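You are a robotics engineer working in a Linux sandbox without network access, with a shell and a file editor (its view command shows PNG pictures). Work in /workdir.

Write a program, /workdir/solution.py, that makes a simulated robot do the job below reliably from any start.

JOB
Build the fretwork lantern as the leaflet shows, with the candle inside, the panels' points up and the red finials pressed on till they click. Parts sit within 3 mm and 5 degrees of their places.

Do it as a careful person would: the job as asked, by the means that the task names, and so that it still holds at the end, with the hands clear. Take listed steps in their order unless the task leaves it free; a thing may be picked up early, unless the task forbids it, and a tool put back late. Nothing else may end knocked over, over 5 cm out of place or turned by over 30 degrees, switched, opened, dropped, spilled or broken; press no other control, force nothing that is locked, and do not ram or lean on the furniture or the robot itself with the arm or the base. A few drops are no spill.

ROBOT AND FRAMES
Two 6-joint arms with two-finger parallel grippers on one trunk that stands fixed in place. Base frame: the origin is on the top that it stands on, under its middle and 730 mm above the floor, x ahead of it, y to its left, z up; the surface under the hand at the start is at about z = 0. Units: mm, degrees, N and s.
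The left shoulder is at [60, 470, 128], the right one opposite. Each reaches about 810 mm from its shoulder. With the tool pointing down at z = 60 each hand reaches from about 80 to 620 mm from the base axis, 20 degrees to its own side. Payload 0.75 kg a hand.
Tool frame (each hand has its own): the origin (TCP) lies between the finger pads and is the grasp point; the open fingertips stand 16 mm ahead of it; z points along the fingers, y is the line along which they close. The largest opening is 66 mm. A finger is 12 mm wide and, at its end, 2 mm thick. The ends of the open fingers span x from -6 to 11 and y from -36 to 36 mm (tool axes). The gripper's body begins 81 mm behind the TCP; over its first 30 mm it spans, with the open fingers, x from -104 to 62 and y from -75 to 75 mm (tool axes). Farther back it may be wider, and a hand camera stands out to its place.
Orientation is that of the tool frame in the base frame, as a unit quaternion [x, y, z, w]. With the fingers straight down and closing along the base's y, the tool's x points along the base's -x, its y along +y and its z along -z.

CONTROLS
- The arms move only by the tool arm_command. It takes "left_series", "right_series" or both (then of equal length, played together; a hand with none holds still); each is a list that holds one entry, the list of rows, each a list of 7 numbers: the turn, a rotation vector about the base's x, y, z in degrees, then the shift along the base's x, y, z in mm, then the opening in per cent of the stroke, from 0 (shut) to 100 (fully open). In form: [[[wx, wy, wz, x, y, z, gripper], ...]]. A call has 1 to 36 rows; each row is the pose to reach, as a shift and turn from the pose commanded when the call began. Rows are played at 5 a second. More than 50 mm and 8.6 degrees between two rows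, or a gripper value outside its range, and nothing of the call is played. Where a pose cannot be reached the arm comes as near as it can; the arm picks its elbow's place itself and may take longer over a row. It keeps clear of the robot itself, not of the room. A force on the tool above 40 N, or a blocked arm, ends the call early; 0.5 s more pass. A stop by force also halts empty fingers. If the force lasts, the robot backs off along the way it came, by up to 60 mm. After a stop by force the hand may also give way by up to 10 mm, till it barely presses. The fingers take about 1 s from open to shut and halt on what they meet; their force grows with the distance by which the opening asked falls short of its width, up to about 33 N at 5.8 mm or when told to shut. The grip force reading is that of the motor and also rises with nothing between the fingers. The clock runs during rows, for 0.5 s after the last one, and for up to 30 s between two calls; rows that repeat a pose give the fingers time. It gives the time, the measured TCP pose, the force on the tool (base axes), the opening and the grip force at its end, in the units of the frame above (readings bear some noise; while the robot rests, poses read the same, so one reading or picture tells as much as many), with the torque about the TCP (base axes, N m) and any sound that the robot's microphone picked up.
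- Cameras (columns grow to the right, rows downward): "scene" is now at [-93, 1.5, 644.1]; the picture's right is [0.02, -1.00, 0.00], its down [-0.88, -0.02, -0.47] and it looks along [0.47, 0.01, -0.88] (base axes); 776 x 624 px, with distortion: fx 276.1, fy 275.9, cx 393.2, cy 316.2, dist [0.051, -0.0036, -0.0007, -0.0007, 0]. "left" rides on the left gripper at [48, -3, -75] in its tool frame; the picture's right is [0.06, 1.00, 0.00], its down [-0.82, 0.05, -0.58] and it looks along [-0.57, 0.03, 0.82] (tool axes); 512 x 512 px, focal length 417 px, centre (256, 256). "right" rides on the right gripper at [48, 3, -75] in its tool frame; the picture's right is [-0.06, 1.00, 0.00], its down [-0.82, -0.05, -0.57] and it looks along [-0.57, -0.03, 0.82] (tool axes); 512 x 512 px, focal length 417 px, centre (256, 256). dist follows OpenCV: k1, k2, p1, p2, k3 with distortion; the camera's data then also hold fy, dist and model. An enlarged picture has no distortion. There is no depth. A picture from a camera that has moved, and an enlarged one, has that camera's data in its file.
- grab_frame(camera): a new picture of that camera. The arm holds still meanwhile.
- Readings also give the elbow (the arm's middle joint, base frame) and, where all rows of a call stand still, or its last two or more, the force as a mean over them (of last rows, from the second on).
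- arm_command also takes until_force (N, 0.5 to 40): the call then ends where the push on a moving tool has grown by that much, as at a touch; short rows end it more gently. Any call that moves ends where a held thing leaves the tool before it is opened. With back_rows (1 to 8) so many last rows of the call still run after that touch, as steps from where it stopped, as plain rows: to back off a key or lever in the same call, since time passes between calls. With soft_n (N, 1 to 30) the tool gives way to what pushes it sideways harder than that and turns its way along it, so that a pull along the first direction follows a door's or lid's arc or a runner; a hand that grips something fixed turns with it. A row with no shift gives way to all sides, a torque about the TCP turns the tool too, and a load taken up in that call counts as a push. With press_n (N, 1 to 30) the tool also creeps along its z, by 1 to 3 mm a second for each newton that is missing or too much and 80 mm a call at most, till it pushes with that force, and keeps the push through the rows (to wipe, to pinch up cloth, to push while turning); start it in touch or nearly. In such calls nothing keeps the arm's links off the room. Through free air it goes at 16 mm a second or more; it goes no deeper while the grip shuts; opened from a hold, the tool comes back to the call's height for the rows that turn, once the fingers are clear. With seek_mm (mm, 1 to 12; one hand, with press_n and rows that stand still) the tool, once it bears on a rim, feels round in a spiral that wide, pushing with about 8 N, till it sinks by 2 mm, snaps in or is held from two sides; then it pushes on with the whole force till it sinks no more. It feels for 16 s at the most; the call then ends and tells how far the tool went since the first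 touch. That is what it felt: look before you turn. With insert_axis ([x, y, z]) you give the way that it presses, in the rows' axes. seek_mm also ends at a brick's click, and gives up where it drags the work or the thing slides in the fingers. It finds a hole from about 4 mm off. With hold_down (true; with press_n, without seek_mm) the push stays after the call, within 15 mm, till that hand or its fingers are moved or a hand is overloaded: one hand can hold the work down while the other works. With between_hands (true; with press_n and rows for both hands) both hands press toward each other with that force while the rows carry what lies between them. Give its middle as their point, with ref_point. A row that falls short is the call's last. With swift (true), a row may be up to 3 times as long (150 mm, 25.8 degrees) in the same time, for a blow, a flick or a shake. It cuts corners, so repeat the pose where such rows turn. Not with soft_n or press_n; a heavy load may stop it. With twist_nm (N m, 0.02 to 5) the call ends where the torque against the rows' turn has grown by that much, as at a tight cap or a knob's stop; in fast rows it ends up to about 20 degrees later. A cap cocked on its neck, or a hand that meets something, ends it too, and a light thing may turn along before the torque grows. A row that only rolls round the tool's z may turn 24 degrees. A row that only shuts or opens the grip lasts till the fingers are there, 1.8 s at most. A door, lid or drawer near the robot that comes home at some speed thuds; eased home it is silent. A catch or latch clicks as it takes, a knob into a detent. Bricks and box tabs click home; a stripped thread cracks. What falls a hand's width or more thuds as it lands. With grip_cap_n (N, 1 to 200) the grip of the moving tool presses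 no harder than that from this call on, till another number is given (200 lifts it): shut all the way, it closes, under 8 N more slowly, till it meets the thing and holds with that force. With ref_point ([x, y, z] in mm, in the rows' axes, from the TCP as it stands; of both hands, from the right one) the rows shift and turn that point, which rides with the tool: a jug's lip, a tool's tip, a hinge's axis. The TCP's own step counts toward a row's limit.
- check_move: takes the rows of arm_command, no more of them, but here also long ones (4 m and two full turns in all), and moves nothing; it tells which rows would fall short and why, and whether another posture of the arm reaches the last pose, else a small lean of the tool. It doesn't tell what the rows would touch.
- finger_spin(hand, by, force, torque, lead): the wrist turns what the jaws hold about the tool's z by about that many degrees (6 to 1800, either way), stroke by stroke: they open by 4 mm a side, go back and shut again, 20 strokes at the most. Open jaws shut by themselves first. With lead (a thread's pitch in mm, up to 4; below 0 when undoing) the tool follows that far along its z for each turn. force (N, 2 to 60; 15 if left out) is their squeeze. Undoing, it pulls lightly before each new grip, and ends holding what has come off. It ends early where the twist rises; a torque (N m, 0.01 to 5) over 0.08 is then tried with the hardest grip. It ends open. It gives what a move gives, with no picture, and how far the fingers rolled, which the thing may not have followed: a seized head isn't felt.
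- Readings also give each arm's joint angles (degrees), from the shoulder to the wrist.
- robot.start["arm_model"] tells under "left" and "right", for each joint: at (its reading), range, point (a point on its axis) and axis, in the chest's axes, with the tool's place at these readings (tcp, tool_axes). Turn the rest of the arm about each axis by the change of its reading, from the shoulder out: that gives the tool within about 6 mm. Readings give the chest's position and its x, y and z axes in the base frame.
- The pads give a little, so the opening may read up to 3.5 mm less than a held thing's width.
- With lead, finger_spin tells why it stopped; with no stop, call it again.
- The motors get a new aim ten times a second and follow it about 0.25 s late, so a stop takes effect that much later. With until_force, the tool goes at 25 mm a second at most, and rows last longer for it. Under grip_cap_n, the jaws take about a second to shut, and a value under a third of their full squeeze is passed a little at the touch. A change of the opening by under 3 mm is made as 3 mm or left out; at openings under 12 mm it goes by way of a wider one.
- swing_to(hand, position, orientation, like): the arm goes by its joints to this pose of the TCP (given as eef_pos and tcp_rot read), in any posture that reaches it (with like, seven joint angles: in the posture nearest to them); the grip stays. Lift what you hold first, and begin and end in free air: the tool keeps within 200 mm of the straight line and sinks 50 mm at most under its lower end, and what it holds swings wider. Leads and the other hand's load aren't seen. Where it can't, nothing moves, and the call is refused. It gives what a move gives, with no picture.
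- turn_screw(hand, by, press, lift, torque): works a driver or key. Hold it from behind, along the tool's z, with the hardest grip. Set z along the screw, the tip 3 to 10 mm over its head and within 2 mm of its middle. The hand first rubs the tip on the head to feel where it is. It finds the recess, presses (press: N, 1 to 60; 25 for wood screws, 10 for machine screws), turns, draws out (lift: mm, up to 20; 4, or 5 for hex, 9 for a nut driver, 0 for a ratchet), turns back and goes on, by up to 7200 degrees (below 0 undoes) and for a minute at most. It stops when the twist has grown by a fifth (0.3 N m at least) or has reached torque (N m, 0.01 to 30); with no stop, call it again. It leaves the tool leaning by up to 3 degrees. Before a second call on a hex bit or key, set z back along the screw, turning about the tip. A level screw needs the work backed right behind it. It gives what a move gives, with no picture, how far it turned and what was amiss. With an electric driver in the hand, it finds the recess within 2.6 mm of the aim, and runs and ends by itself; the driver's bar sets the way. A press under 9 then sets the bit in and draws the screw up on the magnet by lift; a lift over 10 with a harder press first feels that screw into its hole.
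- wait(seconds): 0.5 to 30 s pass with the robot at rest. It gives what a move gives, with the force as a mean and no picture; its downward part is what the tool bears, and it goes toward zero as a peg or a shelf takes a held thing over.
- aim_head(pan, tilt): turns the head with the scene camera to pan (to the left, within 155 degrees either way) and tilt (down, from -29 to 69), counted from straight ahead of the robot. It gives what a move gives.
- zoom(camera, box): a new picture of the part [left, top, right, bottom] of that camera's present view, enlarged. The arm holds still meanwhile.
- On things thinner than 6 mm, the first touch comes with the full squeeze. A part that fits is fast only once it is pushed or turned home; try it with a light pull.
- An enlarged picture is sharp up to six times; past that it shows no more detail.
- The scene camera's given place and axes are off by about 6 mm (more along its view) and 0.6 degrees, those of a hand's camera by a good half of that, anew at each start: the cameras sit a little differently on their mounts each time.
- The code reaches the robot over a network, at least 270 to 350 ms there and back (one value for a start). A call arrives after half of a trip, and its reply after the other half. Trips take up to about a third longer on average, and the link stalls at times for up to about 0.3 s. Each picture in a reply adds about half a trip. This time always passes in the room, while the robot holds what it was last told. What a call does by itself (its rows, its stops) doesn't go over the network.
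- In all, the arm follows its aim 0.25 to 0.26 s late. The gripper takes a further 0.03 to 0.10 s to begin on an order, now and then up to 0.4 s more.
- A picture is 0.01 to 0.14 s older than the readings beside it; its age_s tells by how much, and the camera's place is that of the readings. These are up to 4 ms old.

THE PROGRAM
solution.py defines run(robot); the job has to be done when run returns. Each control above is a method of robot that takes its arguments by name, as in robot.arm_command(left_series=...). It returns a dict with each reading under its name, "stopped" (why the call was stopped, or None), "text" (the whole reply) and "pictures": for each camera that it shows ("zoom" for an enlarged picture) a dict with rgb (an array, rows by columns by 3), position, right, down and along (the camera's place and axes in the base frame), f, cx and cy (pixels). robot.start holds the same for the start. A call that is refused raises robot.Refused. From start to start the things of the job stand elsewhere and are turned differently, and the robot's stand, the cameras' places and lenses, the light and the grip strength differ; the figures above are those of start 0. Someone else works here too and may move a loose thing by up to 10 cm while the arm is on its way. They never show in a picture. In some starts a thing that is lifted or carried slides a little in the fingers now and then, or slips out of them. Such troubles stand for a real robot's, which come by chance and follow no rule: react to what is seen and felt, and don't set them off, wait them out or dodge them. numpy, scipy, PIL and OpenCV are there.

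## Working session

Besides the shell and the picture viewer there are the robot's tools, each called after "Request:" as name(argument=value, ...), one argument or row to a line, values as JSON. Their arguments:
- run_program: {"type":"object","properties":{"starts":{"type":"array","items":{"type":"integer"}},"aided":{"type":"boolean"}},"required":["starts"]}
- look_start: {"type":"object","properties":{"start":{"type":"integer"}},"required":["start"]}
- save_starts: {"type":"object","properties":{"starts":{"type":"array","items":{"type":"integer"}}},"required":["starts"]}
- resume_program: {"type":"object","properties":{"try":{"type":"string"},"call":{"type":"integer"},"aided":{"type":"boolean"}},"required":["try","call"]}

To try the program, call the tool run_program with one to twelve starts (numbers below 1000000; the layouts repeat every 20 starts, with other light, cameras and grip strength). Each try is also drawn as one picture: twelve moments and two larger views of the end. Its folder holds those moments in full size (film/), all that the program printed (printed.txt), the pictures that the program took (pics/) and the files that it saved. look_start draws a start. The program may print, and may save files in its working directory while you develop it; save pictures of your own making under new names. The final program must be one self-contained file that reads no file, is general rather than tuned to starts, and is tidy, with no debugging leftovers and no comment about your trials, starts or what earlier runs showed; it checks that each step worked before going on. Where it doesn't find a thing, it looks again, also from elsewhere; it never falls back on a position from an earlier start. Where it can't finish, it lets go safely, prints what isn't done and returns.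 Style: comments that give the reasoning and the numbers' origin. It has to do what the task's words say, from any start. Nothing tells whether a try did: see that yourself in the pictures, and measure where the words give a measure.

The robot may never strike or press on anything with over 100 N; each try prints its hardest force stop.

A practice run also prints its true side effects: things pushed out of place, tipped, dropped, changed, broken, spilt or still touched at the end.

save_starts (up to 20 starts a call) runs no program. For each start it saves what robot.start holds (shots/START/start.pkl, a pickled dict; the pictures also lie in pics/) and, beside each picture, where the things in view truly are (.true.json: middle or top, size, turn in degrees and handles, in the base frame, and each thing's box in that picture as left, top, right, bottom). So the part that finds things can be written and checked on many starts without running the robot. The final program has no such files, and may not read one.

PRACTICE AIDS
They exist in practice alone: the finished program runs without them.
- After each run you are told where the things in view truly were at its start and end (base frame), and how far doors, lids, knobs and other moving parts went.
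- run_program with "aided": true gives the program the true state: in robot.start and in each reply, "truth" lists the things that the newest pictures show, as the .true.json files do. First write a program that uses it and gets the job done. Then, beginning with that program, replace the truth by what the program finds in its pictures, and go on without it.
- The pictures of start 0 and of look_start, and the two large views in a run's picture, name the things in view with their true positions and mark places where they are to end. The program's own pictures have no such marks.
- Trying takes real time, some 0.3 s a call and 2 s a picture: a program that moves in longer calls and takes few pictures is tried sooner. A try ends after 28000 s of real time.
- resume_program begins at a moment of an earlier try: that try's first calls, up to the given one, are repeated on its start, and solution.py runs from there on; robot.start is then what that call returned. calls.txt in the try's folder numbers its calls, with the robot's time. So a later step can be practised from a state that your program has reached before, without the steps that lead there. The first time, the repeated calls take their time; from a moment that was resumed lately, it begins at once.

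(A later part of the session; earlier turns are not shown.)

```bash
cd /workdir && grep "site\|calibrated\|foot " runs/042_start65/log.txt | cut -c1-140;  grep -n -m1 -B14 -A30 TROUBLE runs/042_start65/log.txt | grep -v "settle\|guides" | sed -E 's/^[0-9]+[-:]//; s/ +/ /g; s/\[ /[/g' | cut -c1-170
```

```text
13 12    found foot 0 [108.6, 204.2, 1.2, -0.3, -0.1, 43.4]
33 82 calibrated [105.5, 208.3, 0.1, -0.0, 0.1, 43.9] [ 3.24 -3.79  0.34 -0.11  0.   -0.5 ] [9, 0] [ 0.06  0.11 -0.13 -1.45  1.35  2.54 -3.9
40 82 site [280.0, 15.0, 0.0, 0.0, 0.0, 45.0] 16.0 foot [105.5, 208.3, 0.1, -0.0, 0.1, 43.9]
71 182 foot direct left 1.0 lean 20 [105.5, 208.3, 0.1, -0.0, 0.1, 43.9] [280.0, 15.0, 0.0, 0.0, 0.0, -45.0]
105 234 foot direct left 0.1 lean 0 [250.3, -23.1, 0.4, -0.2, 0.3, -30.2] [280.0, 15.0, 0.0, -0.0, -0.0, -135.0]
145 343 calibrated [282.0, 12.4, 0.1, -0.0, -0.0, -134.9] [-1.63 -1.41  0.65 -0.    0.03 -0.23] [13, 6] [-0.18  0.15 -0.17 -1.46  1.37  2.54
49 122 hold [-0.84 0.25 0.87 -0.62 -0.01 0.08] 21.6
56 143 seen 0.97 [-1.24 -1.26 -0.3 0.19 -0.19 -0. ]
56 143 finial ASIDE left 6.1 lean 20 [256.3, 38.0, -0.3, 0.3, -0.5, -30.0] [250.0, -140.0, 0.0, 0.0, 0.0, 75.0]
58 155 seen 1.0 [0.1 0.42 -0.78 -0.11 -0.08 -0. ]
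65 167 hold [0.43 0.23 0.66 -0.01 0.35 0.07] 21.4
71 182 seen 1.0 [-0.95 0.84 -1.26 0.05 -0.02 0. ]
71 182 foot direct left 1.0 lean 20 [105.5, 208.3, 0.1, -0.0, 0.1, 43.9] [280.0, 15.0, 0.0, 0.0, 0.0, -45.0]
73 189 seen 1.0 [0.2 0.31 0.01 -0.31 0.07 0.03]
80 202 hold [1.42 0.19 0.02 -0.53 -0.21 0.34] 40.0
80 202 TROUBLE the left arm has no free way there
89 206 TROUBLE the left arm has no free way there
105 234 seen 1.0 [-0.14 -1.09 -0.6 -0.09 0.29 -0.1 ]
105 234 foot direct left 0.1 lean 0 [250.3, -23.1, 0.4, -0.2, 0.3, -30.2] [280.0, 15.0, 0.0, -0.0, -0.0, -135.0]
107 238 seen 1.0 [-0.1 0.38 0.26 0.03 -0.08 0. ]
114 251 hold [1.16 0.23 1.93 -0.53 0.23 -0.27] 40.0
121 268 seen 1.0 [-1.6 -1.15 -0.01 -0.02 -0.03 -0.2 ]
145 343 calibrated [282.0, 12.4, 0.1, -0.0, -0.0, -134.9] [-1.63 -1.41 0.65 -0. 0.03 -0.23] [13, 6] [-0.18 0.15 -0.17 -1.46 1.37 2.54 -3.92 2.35 4.04 -0.14 0. -0.06 0.51 
145 343 checkpoint place_foot0
145 343 cup direct right 0.0 lean 0 [242.6, -238.3, -0.1, 0.2, 0.2, 45.0] [282.0, 12.4, 18.8, -0.0, 0.0, 60.1]
147 348 seen 0.95 [3.26 2.67 0.48 0.3 -0.27 0. ]
152 357 hold [0.14 -0.3 -0.24 0.45 0.19 -0.28] 44.3
155 363 aim 0 miss [-2.7 -0.51 5.17] turn [-0.53 0.37 0.15] reg [-0.07 0.22 -0.18]
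161 373 try 1 miss [0.5 0.71 -4.54] -4.5 turn [0.09 -0.02 -0.03] F [-0.1, 0.0, 0.3] reg [-0.09 0.29 -0.19]
162 376 lower 0 3.0 [1.08 0.77 -0.25 0.24 -0.15 0. ] [-0.3, -1.9, 4.4]
166 380 left at 0.98 242 [-0.76 -0.25 -0.34 -0.22 -0.12 -0. ] 2
166 380 checkpoint install1
166 380 candle direct right 0.0 lean 0 [386.8, -36.4, 0.1, -0.1, -0.3, 45.0] [282.1, 13.1, 20.2, 0.0, 0.0, 60.1]
168 384 seen 0.92 [0.86 2.4 0.41 0.12 0.04 0. ]
175 397 hold [-1.14 -0.27 -2.41 0.18 -0.55 0.02] 35.9
178 403 aim 0 miss [-2.06 1.34 11.65] turn [0.14 0.31 0.01] reg [-0.26 0.38 -0.17]
```

```bash
cd /workdir; ls; wc -l src/* ; ls dev | head -80; ls runs | tail -15
```

```text
dev
pics
runs
shots
solution.py
src
start0
   124 src/a_geom.py
   149 src/b_shape.py
   210 src/c_parts.py
   184 src/d_fit.py
   273 src/e_arm.py
    89 src/f_calib.py
   172 src/g_survey.py
   215 src/h_plan.py
   355 src/i_cell.py
   506 src/j_job.py
  2277 total
__pycache__
build.py
cal0.pkl
common.py
cp.py
crop.py
ed.py
entries.py
hands.pkl
held.pkl
kin.py
layouts.py
lg
lib0.py
lint.py
load.py
mock.py
mockall
mont.py
own.pkl
plot.py
resume.txt
src_ctx8
stats.py
sum.py
t_det.py
t_fine.py
t_foot.py
t_head.py
t_measure.py
t_one.py
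t_ov.py
t_plan.py
t_post.py
t_reach.py
t_refind.py
t_rest.py
t_run.py
t_self.py
t_tiles.py
t_waist.py
040_start15
041_start71
041_start79
042_start60
042_start61
042_start62
042_start63
042_start64
042_start65
042_start66
042_start67
042_start68
042_start69
042_start70
042_start72
```

```bash
cd /workdir; cat src/e_arm.py src/h_plan.py
```

```text
# ----------------------------------------------------------------------------
# An arm. Its joints read up to five degrees off and stick within a dead band, so every move
# is worked out in joint angles, corrected for both, and only then turned into rows.
# ----------------------------------------------------------------------------
class Trouble(Exception):
    """A step that didn't work out, in words."""


def wedge(*levels):
    """A finger's piece through (z, x from, x to, y from, y to), y counted outwards from the fingertip's face."""
    return Solid([(x, y, z) for z, x0, x1, y0, y1 in levels for x in (x0, x1) for y in (y0, y1)])


# The hand in its tool frame, measured in pictures from the other hand's camera.
FINGER = [wedge((16.3, -2, 9.3, -0.3, 2.6), (-37, -23, 19.5, 2.5, 27)),
          wedge((-37, -23, 19.5, 2.5, 27), (-52, -29, 29, 3.5, 29), (-80, -20, 20, 4.5, 29))]
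HAND_BODY = [box((-37, 31), (-76, 76), (-116, -78)),        # the rail
             box((20, 62), (-9, 9), (-96, -72)),            # the camera
             box((-120, -36), (-24, 24), (-144, -92)),      # a bracket on the other side
             box((-39, 30), (-36, 36), (-228, -116))]       # the wrist
PAD = np.array([3.5, 0.0, 12.0])        # where the fingers press on what they hold
TIP = np.array([3.5, 0.0, 16.3])        # the middle of the shut fingers' end


def fingers(tool, opening):
    return [(piece, tool @ np.diag([1.0, side, 1, 1]) @ frame([0, opening / 2, 0]))
            for side in (1, -1) for piece in FINGER]


class Arm:
    # Link lengths and the upper arm's crank (mm, degrees), fitted to the readings.
    UPPER, CRANK, FORE, HAND = 305.85, 11.21, 300.0, 199.7
    # Joint ranges with a margin. The waist is refused beyond -55 and 76 degrees ("would meet the
    # robot's body"), and the wrist is kept bent, away from the posture where two of its axes line up.
    LOW = np.array([-50.0, -95.0, 24.0, -150.0, 12.0, -170.0])
    HIGH = np.array([75.0, 68.0, 165.0, 150.0, 123.0, 170.0])
    STIFFNESS = np.array([1.0, 3.3, 2.3, 0.3, 0.65, 0.2])       # N m a degree, from the readings under load
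    STROKE = 66.0

    def __init__(self, robot, name):
        self.robot, self.name = robot, name
        self.side = 1 if name == "right" else -1
        self.shoulder = np.array([60.0, -470.0 * self.side, 128.1])
        self.errors = np.zeros(15)      # of the joints' zeros, the camera's mount and the base's place
        self._read(robot.start)
        self.lens = View(robot.start["pictures"][name])
        self.mount = inv(self.forward(self.q)) @ self.lens.pose
        self.aim = self.q.copy()        # the joint angles last commanded
        self.aim_known = False
        self.asked = self.STROKE        # the opening last commanded
        self.snapped = False            # whether a snap has been heard
        self.load, self.hold = None, None       # the thing in the fingers, and its pose in the tool frame
        # A joint comes to rest at its aim, plus its droop, less its dead band in the way that it went.
        # Both are learnt on the move, from these typical values on.
        self.droop = np.array([0.0, 0.7, 0.6, 0.0, 0.0, 0.0])
        self.band = np.array([0.33, 0.62, 0.5, 0.16, 0.13, 0.33])
        self.doubt = np.array([np.diag([b, 0.25 * b]) ** 2 for b in self.band])

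    # -- kinematics --
    def links(self, q):
        """The elbow, the wrist and the tool's pose for true joint angles."""
        R = rot_z(self.side * q[0])
        elbow = self.shoulder + R @ rot_y(q[1] + self.CRANK)[:, 2] * self.UPPER
        R = R @ rot_y(q[1] + q[2])
        wrist = elbow + R[:, 2] * self.FORE
        R = R @ rot_z(self.side * q[3]) @ rot_y(q[4]) @ rot_z(self.side * q[5])
        return elbow, wrist, frame(wrist + R[:, 2] * self.HAND, R)

    def forward(self, q):
        return self.links(q)[2]

    def backward(self, T):
        """The true joint angles for a tool pose, or for many; not numbers where the arm is too short."""
        x, y, z = np.moveaxis(T[..., :3, 3] - self.HAND * T[..., :3, 2] - self.shoulder, -1, 0)
        bearing, slope, far = np.arctan2(y, x), np.arctan2(np.hypot(x, y), z), np.sqrt(x * x + y * y + z * z)
        with np.errstate(invalid="ignore"):
            upper = slope - np.arccos((self.UPPER ** 2 + far ** 2 - self.FORE ** 2) / (2 * self.UPPER * far))
            fore = slope + np.arccos((self.FORE ** 2 + far ** 2 - self.UPPER ** 2) / (2 * self.FORE * far))
        x, y, z = np.moveaxis(T[..., :3, :3], (-2, -1), (0, 1))         # the tool's axes, turned into the forearm's
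        x, y = np.cos(bearing) * x + np.sin(bearing) * y, np.cos(bearing) * y - np.sin(bearing) * x
        x, z = np.cos(fore) * x - np.sin(fore) * z, np.sin(fore) * x + np.cos(fore) * z
        q = [self.side * bearing, upper, fore - upper, self.side * np.arctan2(y[2], x[2]),
             np.arccos(np.clip(z[2], -1, 1)), self.side * np.arctan2(z[1], -z[0])]
        return np.degrees(np.stack(q, axis=-1)) + (0, -self.CRANK, self.CRANK, 0, 0, 0)

    def tool_at(self, q):
        """The tool's true pose at these readings."""
        return shifted(self.forward(q + self.errors[:6]), self.errors[12:])

    def camera_at(self, q, errors=None):
        errors = self.errors if errors is None else errors
        return shifted(self.forward(q + errors[:6]), errors[12:]) @ nudged(self.mount, errors[6:12])

    def readings(self, T):
        """The readings at which the tool truly is at T."""
        return self.backward(shifted(T, -self.errors[12:])) - self.errors[:6]

    def allows(self, q, margin):
        return ((q > self.LOW + margin) & (q < self.HIGH - margin)).all(axis=-1)

    def joints_for(self, T, margin=0.0):
        q = self.readings(T)
        return q if self.allows(q, margin) else None

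    @property
    def tool(self):
        return self.tool_at(self.q)

    @property
    def carried(self):
        """The pose of the thing in the fingers."""
        return self.tool @ self.hold

    @property
    def pressure(self):
        """How hard the tool bears down on something, in N."""
        return self.reply[self.name + "_wrist_force"][2]

    def solids(self, q=None):
        """The hand and the forearm, as they are or at other readings."""
        q = self.q if q is None else q
        (elbow, wrist, _), tool = self.links(q + self.errors[:6]), self.tool_at(q)
        forearm = Solid([end + corner for end in (elbow, wrist) for corner in itertools.product((-40, 40), repeat=3)])
        return [(forearm, frame())] + [(piece, tool) for piece in HAND_BODY] + fingers(tool, self.opening)

    def view_at(self, q):
        """What the camera has in its picture at these readings."""
        self.lens.pose = self.camera_at(q)
        return self.lens

    def viewpoints(self, points, near, far, rng):
        """Random postures from which the camera has one of the points in its picture, above the fingers."""
        poses = []
        for point in rng.choice(points, 1200):
            R = pointing(rng.uniform(-180, 180), rng.uniform(-25, 45), rng.uniform(-25, 25))
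            sight = unit([rng.uniform(-0.15, 0.15), -0.3, 1.0]) * rng.uniform(near, far)
            poses.append(frame(point - R @ apply(self.mount, sight), R))
        q = self.readings(np.array(poses))
        return q[self.allows(q, 3.0)]

    # -- readings --
    def _read(self, reply):
        """The joints' readings are rounded to 0.1 degrees, which is a millimetre at the tool,
        so the three large joints are taken from the tool's position."""
        self.reply = reply
        q = np.delete(np.array(reply[self.name + "_joint angles"], float), 2)
        here = self.forward(q)[:3, 3]
        J = np.array([self.forward(q + 0.1 * step)[:3, 3] - here for step in np.eye(6)[:3]]).T / 0.1
        q[:3] += np.linalg.solve(J.T @ J + np.eye(3), J.T @ (reply[self.name + "_eef_pos"] - here))
        self.q = q
        self.opening = reply[self.name + "_opening"]

    def look(self, point=None):
        """A picture from the hand's camera; given a point far off, an enlarged one of the 140 mm round it."""
        if point is None:
            view = View(self.robot.grab_frame(camera=self.name)["pictures"][self.name])
        else:
            whole = self.view_at(self.q)
            times = whole.size[0] / whole.f * norm(point - whole.eye) / 280
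            view = enlarged(self.robot, self.name, whole, point, max(times, 1.2))
        view.q = self.q = self.backward(view.pose @ inv(self.mount))
        view.pose = self.camera_at(view.q)
        view.tool = self.tool_at(view.q)
        view.screens = fingers(view.tool, self.opening)
        return view

    # -- moves --
    def play(self, aims):
        """Commands these joint angles, one row each."""
        for first in range(0, len(aims), 36):
            part, start = np.array(aims[first:first + 36]), self.forward(self.aim)
            share = min(100 * self.asked / self.STROKE, 100.0)
            rows = [np.r_[np.roll(difference(self.forward(a), start), 3), share].tolist() for a in part]
            try:
                self._read(self.robot.arm_command(**{self.name + "_series": [rows]}))
            except self.robot.Refused as refusal:
                self.lose_aim()
                raise Trouble(f"the {self.name} arm refused a move: {refusal}") from None
            self.aim = part[-1].copy()
            self.snapped |= "heard:" in self.reply["text"] and "snap" in self.reply["text"]
            if self.reply["stopped"] or "out of reach" in self.reply["text"]:
                self.lose_aim()
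                raise Trouble(f"the {self.name} arm was stopped: {self.reply['stopped'] or 'out of reach'}")

    def lose_aim(self):
        """After a stop, the command lies somewhere near the arm."""
        self.aim, self.aim_known = self.q - self.droop, False

    def fix_aim(self):
        """Rows count from a command that can't be read; swing_to, in free air, sets it to a known pose."""
        if not self.aim_known:
            aim = np.clip(self.q - self.droop, self.LOW, self.HIGH)
            T = self.forward(aim)
            try:
                self._read(self.robot.swing_to(hand=self.name, position=T[:3, 3].tolist(),
                                               orientation=Rotation.from_matrix(T[:3, :3]).as_quat().tolist(),
                                               like=np.insert(aim, 2, 0).tolist()))
                self.aim, self.aim_known = aim, not self.reply["stopped"]
            except self.robot.Refused:
                pass

    def follow(self, path, free=True):
        """Takes the joints through the readings in path, each aim a dead band ahead of its joint.
        After some rows of rest the aims drop back to the middle of the bands, where the joints don't creep.
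        A free move touches nothing, so its end tells of droop and bands."""
        before, path = self.q, np.array(path)
        busy = np.abs(path - before).max(axis=0) > 0.1 * self.band
        way, aims = np.zeros(6), []
        for q, step in zip(path, np.diff(np.vstack([before, path]), axis=0)):
            way = np.where(busy & (np.abs(step) > 1e-4), np.sign(step), way)
            aims.append(q - self.droop + way * self.band)
        self.play(aims + aims[-1:] * 3 + [path[-1] - self.droop])
        if free:
            travel = min(np.abs(path[-1] - before).max() / 20, 1.0)
            for j in np.flatnonzero(way):       # a Kalman step for each joint that was sent somewhere
                P = self.doubt[j] + np.diag([0.03 + 0.6 * travel, 0.01 + 0.06 * travel]) ** 2 * self.band[j] ** 2
                H = np.array([1.0, -way[j]])
                gain = P @ H / (H @ P @ H + 0.03 ** 2 + (0.12 * self.band[j]) ** 2)
                change = gain * (self.q[j] - path[-1, j])
                self.droop[j] += change[0]
                self.band[j] = np.clip(self.band[j] + change[1], 0.06, 1.2)
                self.doubt[j] = P - np.outer(gain, H @ P)

    def between(self, a, b, pace):
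        """Joint angles from a to b, easing in and out, with at most pace mm a row."""
        poses = [self.forward(a + (b - a) * t) for t in np.linspace(0, 1, 9)]
        steps = np.array([difference(B, A) for A, B in zip(poses, poses[1:])])
        need = 8 * max(np.linalg.norm(steps[:, :3], axis=1).max() / pace,
                       np.linalg.norm(steps[:, 3:], axis=1).max() / 6.5)
        speed = np.r_[0.4, np.ones(max(int(np.ceil(need - 1)), 0)), 0.45, 0.15]
        return a + (b - a) * (np.cumsum(speed) / speed.sum())[:, None]

    def slide(self, T, pace, free=True):
        """Moves the tool along the straight line to T, at pace mm a row."""
        start = self.tool
        d = difference(T, start)
        n = int(max(1, np.ceil(norm(d[:3]) / pace), np.ceil(norm(d[3:]) / 5)))
        path = self.readings(np.array([nudged(start, d * k / n) for k in range(1, n + 1)]))
        if not self.allows(path, -1.5).all():
            raise Trouble(f"the {self.name} arm can't reach that far")
        self.follow(path, free)

    def settle(self, T, point, within, tries):
        """Brings the tool to T in small steps, till the given point of it (tool frame) is that near."""
        for _ in range(tries):
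            log('      settle', apply(self.tool, point) - apply(T, point), difference(self.tool, T)[3:], self.q - self.readings(T))  # dev
            if norm(apply(self.tool, point) - apply(T, point)) < within and norm(difference(self.tool, T)[3:]) < 0.6:
                return
            self.slide(T, pace=5.0)

    def bear(self, q, point, force):
        """Presses straight down with a point of the tool that touches something at the readings q.
        Each joint is aimed beyond by what it gives under that force; a plain aim below would make the tool skid."""
        heights = [apply(self.forward(q + 0.01 * step), point)[2] for step in np.vstack([np.zeros(6), np.eye(6)])]
        levers = np.degrees((np.array(heights[1:]) - heights[0]) / 0.01) / 1000       # m
        self.follow(np.linspace(self.aim + self.droop, q - force * levers / self.STIFFNESS, 5)[1:], free=False)

    def draw_back(self, far):
        """Draws the tool back along its fingers, or as nearly so as the joints allow."""
        T = self.tool
        for way in (-T[:3, 2], unit(UP - T[:3, 2]), UP):
            if self.joints_for(shifted(T, far * way)) is not None:
                return self.slide(shifted(T, far * way), pace=8, free=False)

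    def relax(self):
        """Takes the command back to where the arm is, so that it no longer presses."""
        self.play([self.q - self.droop] * 2)

    def grip(self, opening):
        self.asked = opening
        self.relax()


# ----------------------------------------------------------------------------
# Planning: which arm takes a part and how, and by what way it gets there.
# ----------------------------------------------------------------------------
class Thing:
    """A part of the kit. Once built in, it moves with the foot: seat is its pose in the foot's frame,
    and place is what that should be. home is where it was last taken from.
    It is done once it has been seen in its place, or has clicked there.
    tried are the arms and grasps with which it has been gone for where it is.
    Unless it is sure, it may rest otherwise than it seems to."""

    def __init__(self, kind, pose, rest, sure=True):
        self.kind, self.pose, self.rest, self.sure = kind, pose, rest, sure
        self.seat = self.place = self.home = None
        self.done, self.tried = False, []

    def solids(self):
        return self.kind.shape.placed(self.pose)

    @property
    def tumbled(self):
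        return tilt_of(self.pose) > 10


BACK_OFF = 45.0         # the hand looks at a part from this far back, and leaves it that way
SWEEP = np.array([8.0, 9.0, 7.5, 3.5, 4.5, 2.0])        # mm that the hand sweeps for a degree of each joint, at most
FINGER_POINTS = np.vstack([piece.surface(step) for piece, step in zip(FINGER, (4.0, 8.0))])
BODY_POINTS = np.vstack([piece.surface(11.0) for piece in HAND_BODY])
# The head's mast, which leans back, and the arms' own bases with their plates.
STAND = [(Solid(np.vstack([ring(46, 0), ring(34, 60), ring(25, 450, (-110, 0))])), frame())] + [
    (Solid(np.vstack([ring(r, z) for r, z in profile])), frame([60, y, 0]))
    for y in (470, -470) for profile in (((118, 0), (118, 14)), ((80, 0), (80, 80), (60, 170)))]


class Room:
    """Tells how much room an arm has, with its fingers at some opening and maybe a part in them."""

    def __init__(self, arm, solids, opening, load=None, hold=None):
        self.arm = arm
        self.planes = [np.c_[s.planes[:, :3] @ T[:3, :3].T, s.planes[:, 3] - s.planes[:, :3] @ T[:3, :3].T @ T[:3, 3]]
                       for s, T in solids]
        corners = [apply(T, s.corners) for s, T in solids]
        self.low, self.high = np.array([c.min(axis=0) for c in corners]), np.array([c.max(axis=0) for c in corners])
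        finger = FINGER_POINTS + (0, opening / 2, 0)
        self.points = np.vstack([finger, finger * (1, -1, 1), BODY_POINTS])
        # The fingertips are known best; farther up the hand, up to 6 mm are kept in reserve.
        self.reserve = np.clip((10 - self.points[:, 2]) / 15, 0, 6)
        if load is not None:
            self.points = np.vstack([self.points, apply(hold, load.cloud)])
            self.reserve = np.r_[self.reserve, np.zeros(len(load.cloud))]
        self.reserve = np.r_[self.reserve, np.full(8, 45.0)]        # the forearm's half thickness

    def at(self, q, enough):
        """The least gap at these readings; any gap over enough counts as enough."""
        elbow, wrist, tool = self.arm.links(q + self.arm.errors[:6])
        points = np.vstack([apply(tool, self.points), np.linspace(wrist, 0.6 * elbow + 0.4 * wrist, 8)])
        points += self.arm.errors[12:]
        gap = min(enough, (points[:, 2] - self.reserve).min())
        low, high = points - (self.reserve + enough)[:, None], points + (self.reserve + enough)[:, None]
        for k in np.flatnonzero(((self.low < high.max(axis=0)) & (self.high > low.min(axis=0))).all(axis=1)):
            near = ((low < self.high[k]) & (high > self.low[k])).all(axis=1)
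            if near.any():
                planes = self.planes[k]
                gap = min(gap, ((points[near] @ planes[:, :3].T + planes[:, 3]).max(axis=1) - self.reserve[near]).min())
        return gap

    def along(self, T, way, margin):
        """The least gap, up to 8 mm, as the tool moves from T by way; below zero where that takes a joint
        within margin of its limit."""
        path = self.arm.readings(np.array([shifted(T, way * t) for t in np.linspace(1, 0, 2 + int(norm(way) / 12))]))
        return min(self.at(q, 8.0) for q in path) if self.arm.allows(path, margin).all() else -99.0

    def way_out(self, q, margin):
        """Joint angles from q to where the arm has margin to spare: straight up, or else back along the fingers."""
        T, least = self.arm.tool_at(q), min(self.at(q, margin), 3.0) - 1.0
        for way in (UP, -T[:3, 2], unit(UP + unit(self.arm.shoulder - T[:3, 3]))):
            path = [q]
            while path[-1] is not None and least <= (gap := self.at(path[-1], margin)) < margin:
                path.append(self.arm.joints_for(shifted(T, 10.0 * len(path) * way), margin=-1.0))
            if path[-1] is not None and gap >= margin:
                return path
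        return None

    def is_clear(self, a, b, margin):
        steps = int(np.abs(b - a) @ SWEEP / max(margin, 12)) + 2
        order = sorted(np.linspace(0, 1, steps + 1)[1:-1], key=lambda t: abs(t - 0.5) * 7 % 1)
        return all(self.at(a + (b - a) * t, margin) >= 0.9 * margin for t in order)

    def vias(self, a, b, margin):
        """Postures to pass on the way from a to b: the shortest way through a web of random ones."""
        if self.is_clear(a, b, margin):
            return [a, b]
        rng = np.random.default_rng(0)
        drawn = a + (b - a) * rng.uniform(-0.1, 1.1, (90, 1)).clip(0, 1)
        drawn += rng.normal(size=(90, 6)) * (9, 10, 12, 0, 10, 0)
        drawn = np.clip(drawn - np.outer(rng.uniform(0, 1, 90), (0, 18, 0, 0, 0, 0)), Arm.LOW + 1, Arm.HIGH - 1)
        nodes = np.array([a, b] + [q for q in drawn if self.at(q, margin + 5) >= margin + 5])
        cost = lengths((nodes[:, None] - nodes[None]) * SWEEP) + 60.0
        checked = set()
        for _ in range(150):
            distance, before = dijkstra(cost, indices=1, return_predecessors=True)
            if not np.isfinite(distance[0]):
                break
            way = [0]
            while way[-1] != 1:
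                way.append(before[way[-1]])
            for i, j in zip(way, way[1:]):
                if (i, j) not in checked and not self.is_clear(nodes[i], nodes[j], margin):
                    cost[i, j] = cost[j, i] = np.inf
                    break
                checked.add((i, j))
            else:
                return list(nodes[way])
        return None

    def route(self, q):
        """Rows of joint angles from where the arm is to q: up, across and down, with as much room as can be had."""
        for margin in (24.0, 14.0, 7.0):
            up, down = self.way_out(self.arm.q, margin), self.way_out(q, margin)
            vias = self.vias(up[-1], down[-1], margin) if up and down else None
            if vias:
                across = [row for a, b in zip(vias, vias[1:]) for row in self.arm.between(a, b, pace=1.4 * margin + 2)]
                return up[1:] + across + down[-2::-1]
        raise Trouble(f"the {self.arm.name} arm has no free way there")


def strain(arm, poses, rise, margin=2.0):
    """A price on tool poses near the joints' limits, where the arm is stretched or clumsy, at the pose itself
    and rise above it. Poses with the palm within 190 mm of the arm's own base are often refused."""
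    prices = []
    for T in (poses, shifted(poses, rise * UP)):
        q = arm.readings(T)
        waist, _, elbow, roll, bend, spin = np.moveaxis(q, -1, 0)
        palm = lengths(T[..., :3, 3] - 80 * T[..., :3, 2] - (arm.shoulder - 28 * UP))
        # Each term is how far a comfortable value is passed, over what costs one.
        over = [(waist - 68) / 5.5, (48 - elbow) / 13, (abs(roll) - 80) / 24.5, (30 - bend) / 12, (bend - 112) / 11,
                (abs(spin) - 140) / 17.5, (195 - palm) / 12]
        price = (np.maximum(over, 0) ** 2).sum(axis=0)
        possible = arm.allows(q, margin) & (T[..., 2, 2] < -0.45)       # flatter fingers bring the hand to the table
        prices.append(np.where(possible, price + (roll / 150) ** 2 + (spin / 250) ** 2, np.inf))
    return np.maximum(*prices)


def grasps(holds):
    """The tool's poses in a part's frame, each with its price.
    A leaning fingertip is raised so that its corner goes no lower."""
    for point, bearing, lean, price in holds:
        R, a = pointing(bearing, lean), np.radians(lean)
        yield frame(np.add(point, (4.0 * abs(np.cos(a)) + 5.5 * abs(np.sin(a))) * UP) - R @ PAD, R), price


def steep_holds(kind):
    """Further holds, from the side and from below, for a part that has tumbled: all in which the fingers miss it."""
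    finger = FINGER_POINTS + (0, kind.width / 2 + 1.5, 0)
    both = np.vstack([finger, finger * (1, -1, 1)])
    holds = [((0, 0, kind.waist - 5.5), bearing, lean, 0.0) for bearing in sorted({hold[1] for hold in kind.holds})
             for lean in range(-165, 181, 15) if kind.waist and not -60 < lean < 60]
    return [hold for hold, (grasp, _) in zip(holds, grasps(holds))
            if all(solid.distance(apply(inv(T) @ grasp, both)).min() > 0 for solid, T in kind.shape.solids)]


def turned(kind, poses):
    """For each pose, all those in which the part looks the same."""
    return np.array(poses)[:, None] @ np.array([frame(R=rot_z(a)) for a in kind.turns])


def handling(arms, kind, poses, rise):
    """The price of having a part at each of these poses, for every arm and grasp, whatever stands round it.
    The prices at both ends of a move add up to the move's."""
    poses = turned(kind, poses)
    return np.array([strain(arm, poses @ grasp, rise).min(axis=1) + price / 2
                     for arm in arms for grasp, price in grasps(kind.holds)]).T


def best_station(room, kind, poses, grasp, rise, limit=np.inf, held=False):
    """Of a part's poses, the one at which this grasp comes cheapest, and its price. The hand must be free there,
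    and to move along its fingers and straight up by rise; coming near to what is under its tips costs nothing.
    A plan keeps some margin, which may be used up once the part is held: a fingertip may then touch down first."""
    poses = turned(kind, poses).reshape(-1, 4, 4)
    least, margin = (-3.0, 0.0) if held else (0.3, 2.0)
    prices, best = strain(room.arm, poses @ grasp, rise, margin), (limit, None)
    for k in np.argsort(prices):
        if prices[k] >= best[0]:
            break
        gap = room.at(room.arm.readings(poses[k] @ grasp), 8.0)
        if gap > least:
            T = shifted(poses[k] @ grasp, 5 * UP)
            gap = min(room.along(T, -BACK_OFF * T[:3, 2], margin / 2), room.along(T, (rise - 5) * UP, margin / 2))
        if gap > least and prices[k] + (8.0 - gap) / 3 < best[0]:
            best = (prices[k] + (8.0 - gap) / 3, poses[k])
    return best


class Plan:
    """Which arm takes a thing, which turn of it is counted from, the tool's pose in that frame, and where it goes."""

    def __init__(self, thing, arm, turn, grasp, goal, cost):
        self.thing, self.arm, self.turn, self.grasp, self.goal, self.cost = thing, arm, turn, grasp, goal, cost


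def make_plan(arms, solids, thing, lift, goals, rise, holds=None):
    """The cheapest way to take a thing, lift it, and lower it from rise to one of goals; None if there is none."""
    kind, best = thing.kind, Plan(thing, None, None, None, None, 99.0)
    rooms = [Room(arm, solids, kind.opening) for arm in arms]
    # A camera's error may put a thing a few millimetres into the table.
    start = shifted(thing.pose, max(-apply(thing.pose, kind.cloud)[:, 2].min(), 0) * UP)
    for (grasp, price), room in itertools.product(grasps(holds or kind.holds), rooms):
        price += 2.0 * sum(arm is room.arm and np.allclose(grasp, other) for arm, other in thing.tried)
        here, source = best_station(room, kind, [start], grasp, lift, best.cost - price)
        if source is not None:
            there, goal = best_station(room, kind, goals, grasp, rise, best.cost - price - here)
            if goal is not None:
                best = Plan(thing, room.arm, inv(start) @ source, grasp, goal, price + here + there)
    return best if best.arm else None
```

```bash
cd /workdir; cat src/i_cell.py
```

```text
# ----------------------------------------------------------------------------
# The work table: what stands on it, and the moves that every step is made of.
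# ----------------------------------------------------------------------------
class Table:
    def __init__(self, robot):
        self.robot = robot
        self.rng = np.random.default_rng(0)
        self.arms = [Arm(robot, "left"), Arm(robot, "right")]
        self.calibration = Calibration(self.arms)
        self.things, self.lost, self.leaflet, self.racks = [], [], [], []
        self.foot = None
        self.lookout = None         # the arm whose camera watches the other one work, if any
        robot.aim_head(pan=0, tilt=62)          # from here on the head stays still, so that it can be calibrated
        self.head = View(robot.grab_frame(camera="scene")["pictures"]["scene"])

    # -- what is where --
    def solids(self, but=()):
        """All that stands on the table."""
        but = [*but, *(arm.load for arm in self.arms)]
        parts = [s for thing in self.things if thing not in but for s in thing.solids()]
        return STAND + self.leaflet + self.racks + parts

    def loose(self, kind=None):
        return [thing for thing in self.things if kind in (None, thing.kind) and thing.seat is None]

    def built(self, kind=None):
        return [thing for thing in self.things if kind in (None, thing.kind) and thing.seat is not None]

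    def lacking(self, kind):
        return kind.count - sum(thing.kind is kind for thing in self.things)

    @property
    def busy(self):
        """The arm that holds something, if any."""
        return next((arm for arm in self.arms if arm.load), None)

    def forget(self, thing):
        self.things.remove(thing)
        self.lost.append(thing)
        if thing is self.foot:
            self.foot = None

    def lantern(self, parts):
        """The foot and these parts as one shape."""
        shape = FOOT.shape
        for part in parts:
            shape = shape.joined(part.kind.shape, part.seat)
        return shape

    def put(self, thing, pose):
        thing.pose = pose
        if thing is self.foot:
            for part in self.built():
                part.pose = pose @ part.seat

    def fit(self, views, thing, guesses, sigma, tries=700):
        """The best fit of a thing from any of these guesses, with everything else hiding it."""
        others = self.solids(but=[thing])
        others += [s for arm in self.arms if arm.load not in (None, thing) for s in arm.load.solids()]
        fits = [fit_pose(views, thing.kind.shape, guess, sigma, others, tries) for guess in guesses]
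        return max(fits, key=lambda fit: fit.merit)

    # -- the head's view --
    def head_shot(self, point):
        """The sharpest picture that the head can give of what is round a point."""
        view = enlarged(self.robot, "scene", self.head, point, 6)
        view.pose, view.screens = self.head.pose, [s for arm in self.arms for s in arm.solids()]
        return view

    def find(self, view, kind, count, anywhere, but=None):
        """Poses and rests of up to count further parts in a picture: as the kit is laid out, or however they are."""
        known = [thing for thing in self.things if thing not in (but, *(arm.load for arm in self.arms))]
        floors = []
        if anywhere and (kind.round or kind is POST):       # their colour shows against the foot and the roof
            floors = self.racks + [s for thing in known if thing.kind in (FOOT, ROOF) for s in thing.solids()]
        search = Search(view, self.leaflet + [s for thing in known for s in thing.solids()], floors)
        racked = [thing.pose for thing in self.loose(kind) if thing.rest.rack and thing in known]
        return search.find(kind, count, kind.rests + kind.leanings if anywhere else kind.rests[:1], racked)

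    def search(self, view, anywhere):
        """Looks in a picture for the parts that are lacking."""
        for kind in (POST, PANEL, FOOT, ROOF, COWL, CUP, CANDLE, FINIAL):       # the tall ones hide the others
            for pose, rest in self.find(view, kind, self.lacking(kind), anywhere) if self.lacking(kind) else []:
                thing = Thing(kind, pose, rest, sure=not anywhere or bool(rest.rack))
                thing.tried = [way for old in self.lost if old.kind is kind and apart(old.pose, pose) < 15
                               for way in old.tried]
                self.things.append(thing)
                self.racks += [(rest.rack, upright(pose))] if rest.rack else []
                log('   found', kind.name, (kind.rests + kind.leanings).index(rest), brief(pose))  # dev
        self.foot = next(iter(self.loose(FOOT)), None)

    def overview(self):
        self.use(self.busy)
        view = overview(self.robot)
        view.pose, view.screens = self.head.pose, [s for arm in self.arms for s in arm.solids()]
        return view

    def survey(self):
        """Finds the leaflet and the kit as it is laid out, with its racks."""
        view = self.overview()
        self.things, self.racks = [self.foot] if self.foot else [], []
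        self.leaflet = find_leaflet(view)
        self.search(view, anywhere=False)

    def locate(self):
        """Makes sure that everything is where it was, and looks for what isn't."""
        view = self.overview()
        self.follow_lantern(view)
        for thing in self.loose():
            if thing is not self.foot and thing not in [arm.load for arm in self.arms]:
                fit = self.fit([view], thing, [thing.pose], np.multiply(thing.rest.sigma, (0.7, 0.7, 0.3, 1, 1, 0.4)))
                if fit.support < 0.55 and fit.count > 15:
                    log('   gone', thing.kind.name, brief(thing.pose), fit.support, fit.count)  # dev
                    self.forget(thing)
                elif fit.support > 0.7 and apart(fit.pose, thing.pose) > 3:
                    thing.pose = fit.pose
        self.search(view, anywhere=True)

    def follow_lantern(self, view):
        """Finds the lantern again, though it may have been moved by 10 cm and turned."""
        if self.foot is None or self.foot in [arm.load for arm in self.arms]:
            return
        parts, here = self.built(), self.foot.pose
        shape, others = self.lantern(parts), self.solids(but=[self.foot] + parts)
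        fit = fit_pose([view], shape, here, [3, 3, 0.3, 0.1, 0.1, 2], others)
        if fit.support < 0.65:
            search = Search(view, [])
            likeness = [(kind, search.likeness(kind)) for kind in {FOOT} | {part.kind for part in parts}]
            core = {kind: np.vstack([apply(part.seat, kind.core) for part in parts if part.kind is kind] or [kind.core])
                    for kind, _ in likeness}
            guesses = [nudged(here, [x, y, 0, 0, 0, a]) for x in range(-120, 121, 8) for y in range(-120, 121, 8)
                       for a in range(-40, 45, 10)]
            guesses.sort(key=lambda T: -sum(sample(image, view.project(apply(T, core[kind]))).sum()
                                            for kind, image in likeness))
            fit = max((fit_pose([view], shape, T, [5, 5, 0.3, 0.1, 0.1, 5], [], tries=700) for T in guesses[:12]),
                      key=lambda fit: fit.merit)
        if fit.support < 0.55 and parts:
            raise Trouble("the lantern is not to be seen")
        if fit.support < 0.55:
            self.forget(self.foot)
        elif apart(fit.pose, here) > 2 or abs(difference(fit.pose, here)[5]) > 1:
            log('   lantern moved', difference(fit.pose, here))  # dev
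            self.put(self.foot, upright(shifted(fit.pose, -fit.pose[2, 3] * UP)))

    def needed(self, kind):
        """The loose parts of a kind, of which there must be one."""
        if not self.loose(kind):
            self.hunt(kind)
        if not self.loose(kind):
            raise Trouble(f"no {kind.name} is to be seen")
        return self.loose(kind)

    def hunt_all(self):
        for kind in KIT:
            if self.lacking(kind):
                self.hunt(kind)

    def hunt(self, kind):
        """Looks for a lacking part with the hands' cameras, first where the head can't see.
        An arm that isn't calibrated sees things up to 30 mm off, and would take known ones for new."""
        points = table_grid(25.0).reshape(-1, 3) + 10 * UP
        points = points[(points[:, 0] < 520) & (np.abs(points[:, 1]) < 420)]
        solids, wanted = self.solids(), self.lacking(kind)
        worth = 1.0 + 12 * hidden(self.head.eye, points, solids + [s for arm in self.arms for s in arm.solids()], 8.0)
        for arm, _ in itertools.product(self.ready or self.arms, range(4)):
            if self.lacking(kind) < wanted:
                return
            self.use(arm)
            room, best = self.room(arm), None
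            for q in arm.viewpoints(points, 330, 450, self.rng)[:80]:
                view = arm.view_at(q)
                seen = view.shows(points, 25) & (view.project(points)[:, 1] < 300) & (lengths(points - view.eye) < 550)
                seen[seen] = ~hidden(view.eye, points[seen], solids, 5.0)
                if (best is None or worth @ seen > worth @ best[1]) and room.at(q, 45.0) >= 45.0:
                    best = (q, seen)
            if best:
                self.go(arm, best[0], Arm.STROKE)
                worth[best[1]] *= 0.1
                self.search(arm.look(), anywhere=True)

    # -- moves --
    def room(self, arm, also=()):
        others = [s for other in self.arms if other is not arm
                  for s in other.solids() + (other.load.kind.shape.placed(other.carried) if other.load else [])]
        opening = max(arm.opening, arm.asked)
        return Room(arm, [*self.solids(), *others, *also], opening, arm.load and arm.load.kind, arm.hold)

    def go(self, arm, q, opening=None):
        if q is None:
            raise Trouble(f"the {arm.name} arm can't reach that far")
        arm.fix_aim()
        arm.asked = arm.asked if opening is None else opening
        arm.follow(self.room(arm).route(q))

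    def use(self, arm):
        """Parks every other arm beside its own base, where it is out of the way and of the head's view."""
        self.lookout = None
        for other in self.arms:
            q = other.joints_for(frame([250, -430 * other.side, 260], pointing(0)))
            if other is not arm and np.abs(q - other.q).max() > 8:
                self.go(other, q)

    # -- calibration --
    def calibrate(self, arm):
        """Looks at the foot from one posture after another, each the most telling, till none tells much."""
        cal, misses = self.calibration, 0
        for _ in range(10):
            room, solids = self.room(arm), self.solids(but=[self.foot])
            marks = apply(cal.foot, [(*c, FOOT_TOP) for c in CORNERS + square(62)])
            choice = [q for q in arm.viewpoints([apply(cal.foot, FOOT_TOP * UP)], 230, 360, self.rng)[:70]
                      if hidden(arm.camera_at(q)[:3, 3], marks, solids, 3.0).sum() < 2 and room.at(q, 45.0) >= 45.0]
            q = max(choice[:35], key=lambda q: cal.worth(arm, q) - np.abs(q - arm.q).max() / 150, default=None)
            if q is None or cal.worth(arm, q) < 1.0:
                return
            self.use(arm)
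            self.go(arm, q)
            misses = 0 if cal.observe(arm, arm.look(), solids) else misses + 1
            if misses > 1:
                raise Trouble("the foot isn't where it was")
            self.put(self.foot, cal.foot)

    def calibrate_all(self):
        """First the arms; then the head's camera, good to 6 mm and 0.6 degrees, is made to agree with them."""
        vague = not self.calibration.sights
        self.calibration.new_place(upright(shifted(self.foot.pose, -self.foot.pose[2, 3] * UP)), 8 if vague else 3, 1.5)
        for arm in sorted(self.arms, key=lambda arm: apart(arm.tool, self.foot.pose)):
            self.calibrate(arm)
        self.use(None)
        view = self.head_shot(self.foot.pose[:3, 3])
        spread = spread_about(frame(view.eye), self.foot.pose, [5, 5, 7, 0.5, 0.5, 0.5]) * (1.0 if vague else 0.16)
        fit = fit_pose([view], FOOT.shape, self.foot.pose, spread, self.solids(but=[self.foot]), tries=5000)
        if fit.support < 0.65:
            raise Trouble("the foot isn't where it was")
        self.head.correct(self.foot.pose @ inv(fit.pose))
        log('calibrated', brief(self.foot.pose), difference(fit.pose, self.foot.pose), [sum(s[0] is arm for s in self.calibration.sights) for arm in self.arms], *[arm.errors for arm in self.arms])  # dev

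    @property
    def ready(self):
        """The arms that have seen enough of the foot to be trusted."""
        return [arm for arm in self.arms if sum(sight[0] is arm for sight in self.calibration.sights) >= 3]

    # -- taking and leaving --
    def see(self, thing, view):
        """Puts a thing's pose right from a hand's picture, in which it may also turn up elsewhere or upset."""
        kind, before = thing.kind, thing.pose
        # Only from close by is it clear which way a post's grooves face.
        guesses = [before @ frame(R=rot_z(a)) for a in (QUARTERS if kind is POST else [0])]
        fit = self.fit([view], thing, guesses, [*thing.rest.sigma[:5], min(thing.rest.sigma[5], 3)], 2500)
        log('   seen', round(fit.support, 2), difference(fit.pose, before))  # dev
        found = [(fit.pose, thing.rest)] if fit.support > 0.7 else []
        if not (found and thing.sure):
            found = self.find(view, kind, 1, anywhere=True, but=thing) + found
            if found: log('   refound', kind.name, len(found), (kind.rests + kind.leanings).index(found[0][1]), brief(found[0][0]))  # dev
        if not found:
            self.forget(thing)
            raise Trouble(f"the {kind.name} isn't where it was")
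        (thing.pose, thing.rest), thing.sure = found[0], True
        if apart(thing.pose, before) > 15:
            thing.tried = []

    def examine(self, thing):
        """Takes a hand's camera to a thing: from afar it can't be told how a fallen part lies."""
        core, solids = apply(thing.pose, thing.kind.core), self.solids(but=[thing])
        for arm in sorted(self.ready, key=lambda arm: norm(arm.shoulder - core[0])):
            room, near = self.room(arm), 150 + 2 * thing.kind.radius
            choice = [q for q in arm.viewpoints([core.mean(axis=0)], near, near + 90, self.rng)[:80]
                      if not hidden(arm.camera_at(q)[:3, 3], core, solids, 2.0).any() and room.at(q, 30.0) >= 30.0]
            if choice:
                self.use(arm)
                self.go(arm, min(choice, key=lambda q: strain(arm, arm.tool_at(q), 0)), Arm.STROKE)
                return self.see(thing, arm.look())

    def see_load(self, arm, views, sigma):
        """Finds how the hand holds its part. The first picture is the hand's own.
        A part may slide down and swing between the pads, but it can hardly move across them."""
        thing, tool = arm.load, views[0].tool
        guess, pad = tool @ arm.hold, tool @ frame(PAD)
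        fit = self.fit(views, thing, [guess], spread_about(pad, guess, [sigma] * 4 + [1.5, sigma]))
        for enough, slides, swings, spread in ((0.92, (0, 5, 10), [0], [2.5, 0.6, 2.5, 1.2, 2.5, 0.8]),
                                               (0.7, (0, 10, 20), range(-45, 46, 15), [4, 1, 4, 2, 5, 1.5])):
            if fit.support < enough:
                guesses = [shifted(pad @ frame(R=rot_y(swing)) @ inv(pad) @ guess, -slide * UP)
                           for slide in slides for swing in swings]
                other = self.fit(views, thing, guesses, spread_about(pad, guess, spread), 7500 // len(guesses))
                fit = other if other.merit > fit.merit + 0.15 * fit.count else fit
        if fit.support < 0.65 and len(views) > 1:       # the cameras disagree: go by the nearer ones
            return self.see_load(arm, views[:-1], sigma)
        if fit.support < 0.6:
            raise Trouble(f"the {thing.kind.name} isn't in the fingers as it should be")
        if norm(difference(fit.pose @ inv(guess) @ pad, pad)[:3]) > 2.5 or norm(difference(fit.pose, guess)[3:]) > 4: log('   SLID', round(fit.support, 2), difference(fit.pose @ inv(guess) @ pad, pad))  # dev
        thing.pose, arm.hold = fit.pose, inv(tool) @ fit.pose

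    def vantage(self, arm, T):
        """The nearest posture back along the fingers from T at which the hand has 12 mm to spare."""
        room = self.room(arm)
        for back, up in itertools.product(np.arange(BACK_OFF, 140, 10), (0, 15)):
            q = arm.joints_for(shifted(T, up * UP - back * T[:3, 2]))
            if q is not None and room.at(q, 12.0) >= 12.0:
                return q
        return arm.joints_for(shifted(T, -BACK_OFF * T[:3, 2]))

    def take(self, plan, lift):
        """Looks at the thing from close by, grips it and lifts it.
        Returns False, with the thing's pose put right, if that isn't what the plan counted on."""
        arm, thing, kind = plan.arm, plan.thing, plan.thing.kind
        before, turn = thing.pose, plan.turn
        self.use(arm)
        thing.tried.append((arm, plan.grasp))
        self.go(arm, self.vantage(arm, before @ turn @ plan.grasp), kind.opening)
        self.see(thing, arm.look())
        if apart(thing.pose, before) > 5 or norm(difference(thing.pose, before)[3:]) > 8:
            del thing.tried[-1:]
            return False
        T = thing.pose @ turn @ plan.grasp
        arm.slide(shifted(T, -25 * T[:3, 2]), pace=8)
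        arm.slide(T, pace=6)
        if norm(difference(arm.tool, T)[:3]) > 8:
            raise Trouble(f"the fingers can't get round the {kind.name}")
        arm.settle(T, PAD, within=1.0, tries=2)
        hold = inv(arm.tool) @ thing.pose @ turn
        hold[1, 3] = inv(plan.grasp)[1, 3]          # the fingers centre what they close on
        arm.grip(0.0)
        if not max(kind.width - 4.5, 1.2) < arm.opening < kind.width + 1.5:        # the pads give by up to 3.5 mm
            raise Trouble(f"the fingers didn't close on the {kind.name}")
        arm.load, arm.hold, thing.home = thing, hold, thing.pose @ turn
        arm.slide(shifted(arm.tool, lift * UP), pace=4, free=False)
        self.see_load(arm, [arm.look()], 1.5)
        log('   hold', difference(arm.hold, inv(plan.grasp)), arm.opening)  # dev
        return True

    def leave(self, arm):
        """Opens the fingers and draws them back. The thing is taken to stay where the hand had it."""
        thing = arm.load
        thing.pose, arm.load, arm.hold = arm.carried, None, None
        arm.grip(thing.kind.opening)
        arm.draw_back(BACK_OFF)

    def set_down(self, arm, goal):
        """Puts the held thing on the table, and looks how it stays there."""
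        thing = arm.load
        self.go(arm, arm.joints_for(shifted(goal, 12 * UP) @ inv(arm.hold)))
        for push in (2.0, 5.0, 8.0):
            self.see_load(arm, [arm.look()], 0.5)
            arm.slide(shifted(goal, -push * UP) @ inv(arm.hold), pace=3, free=False)
            if arm.carried[2, 3] - goal[2, 3] < 1.5 + push / 4:
                break
        else:
            raise Trouble(f"something lies where the {thing.kind.name} was to go")
        self.leave(arm)
        thing.rest, thing.tried = thing.kind.standing or thing.rest, []
        thing.sure = tilt_of(goal) < 1 and thing.rest is thing.kind.standing
        thing.pose = upright(thing.pose) if thing.sure else thing.pose
        self.see(thing, arm.look())
```

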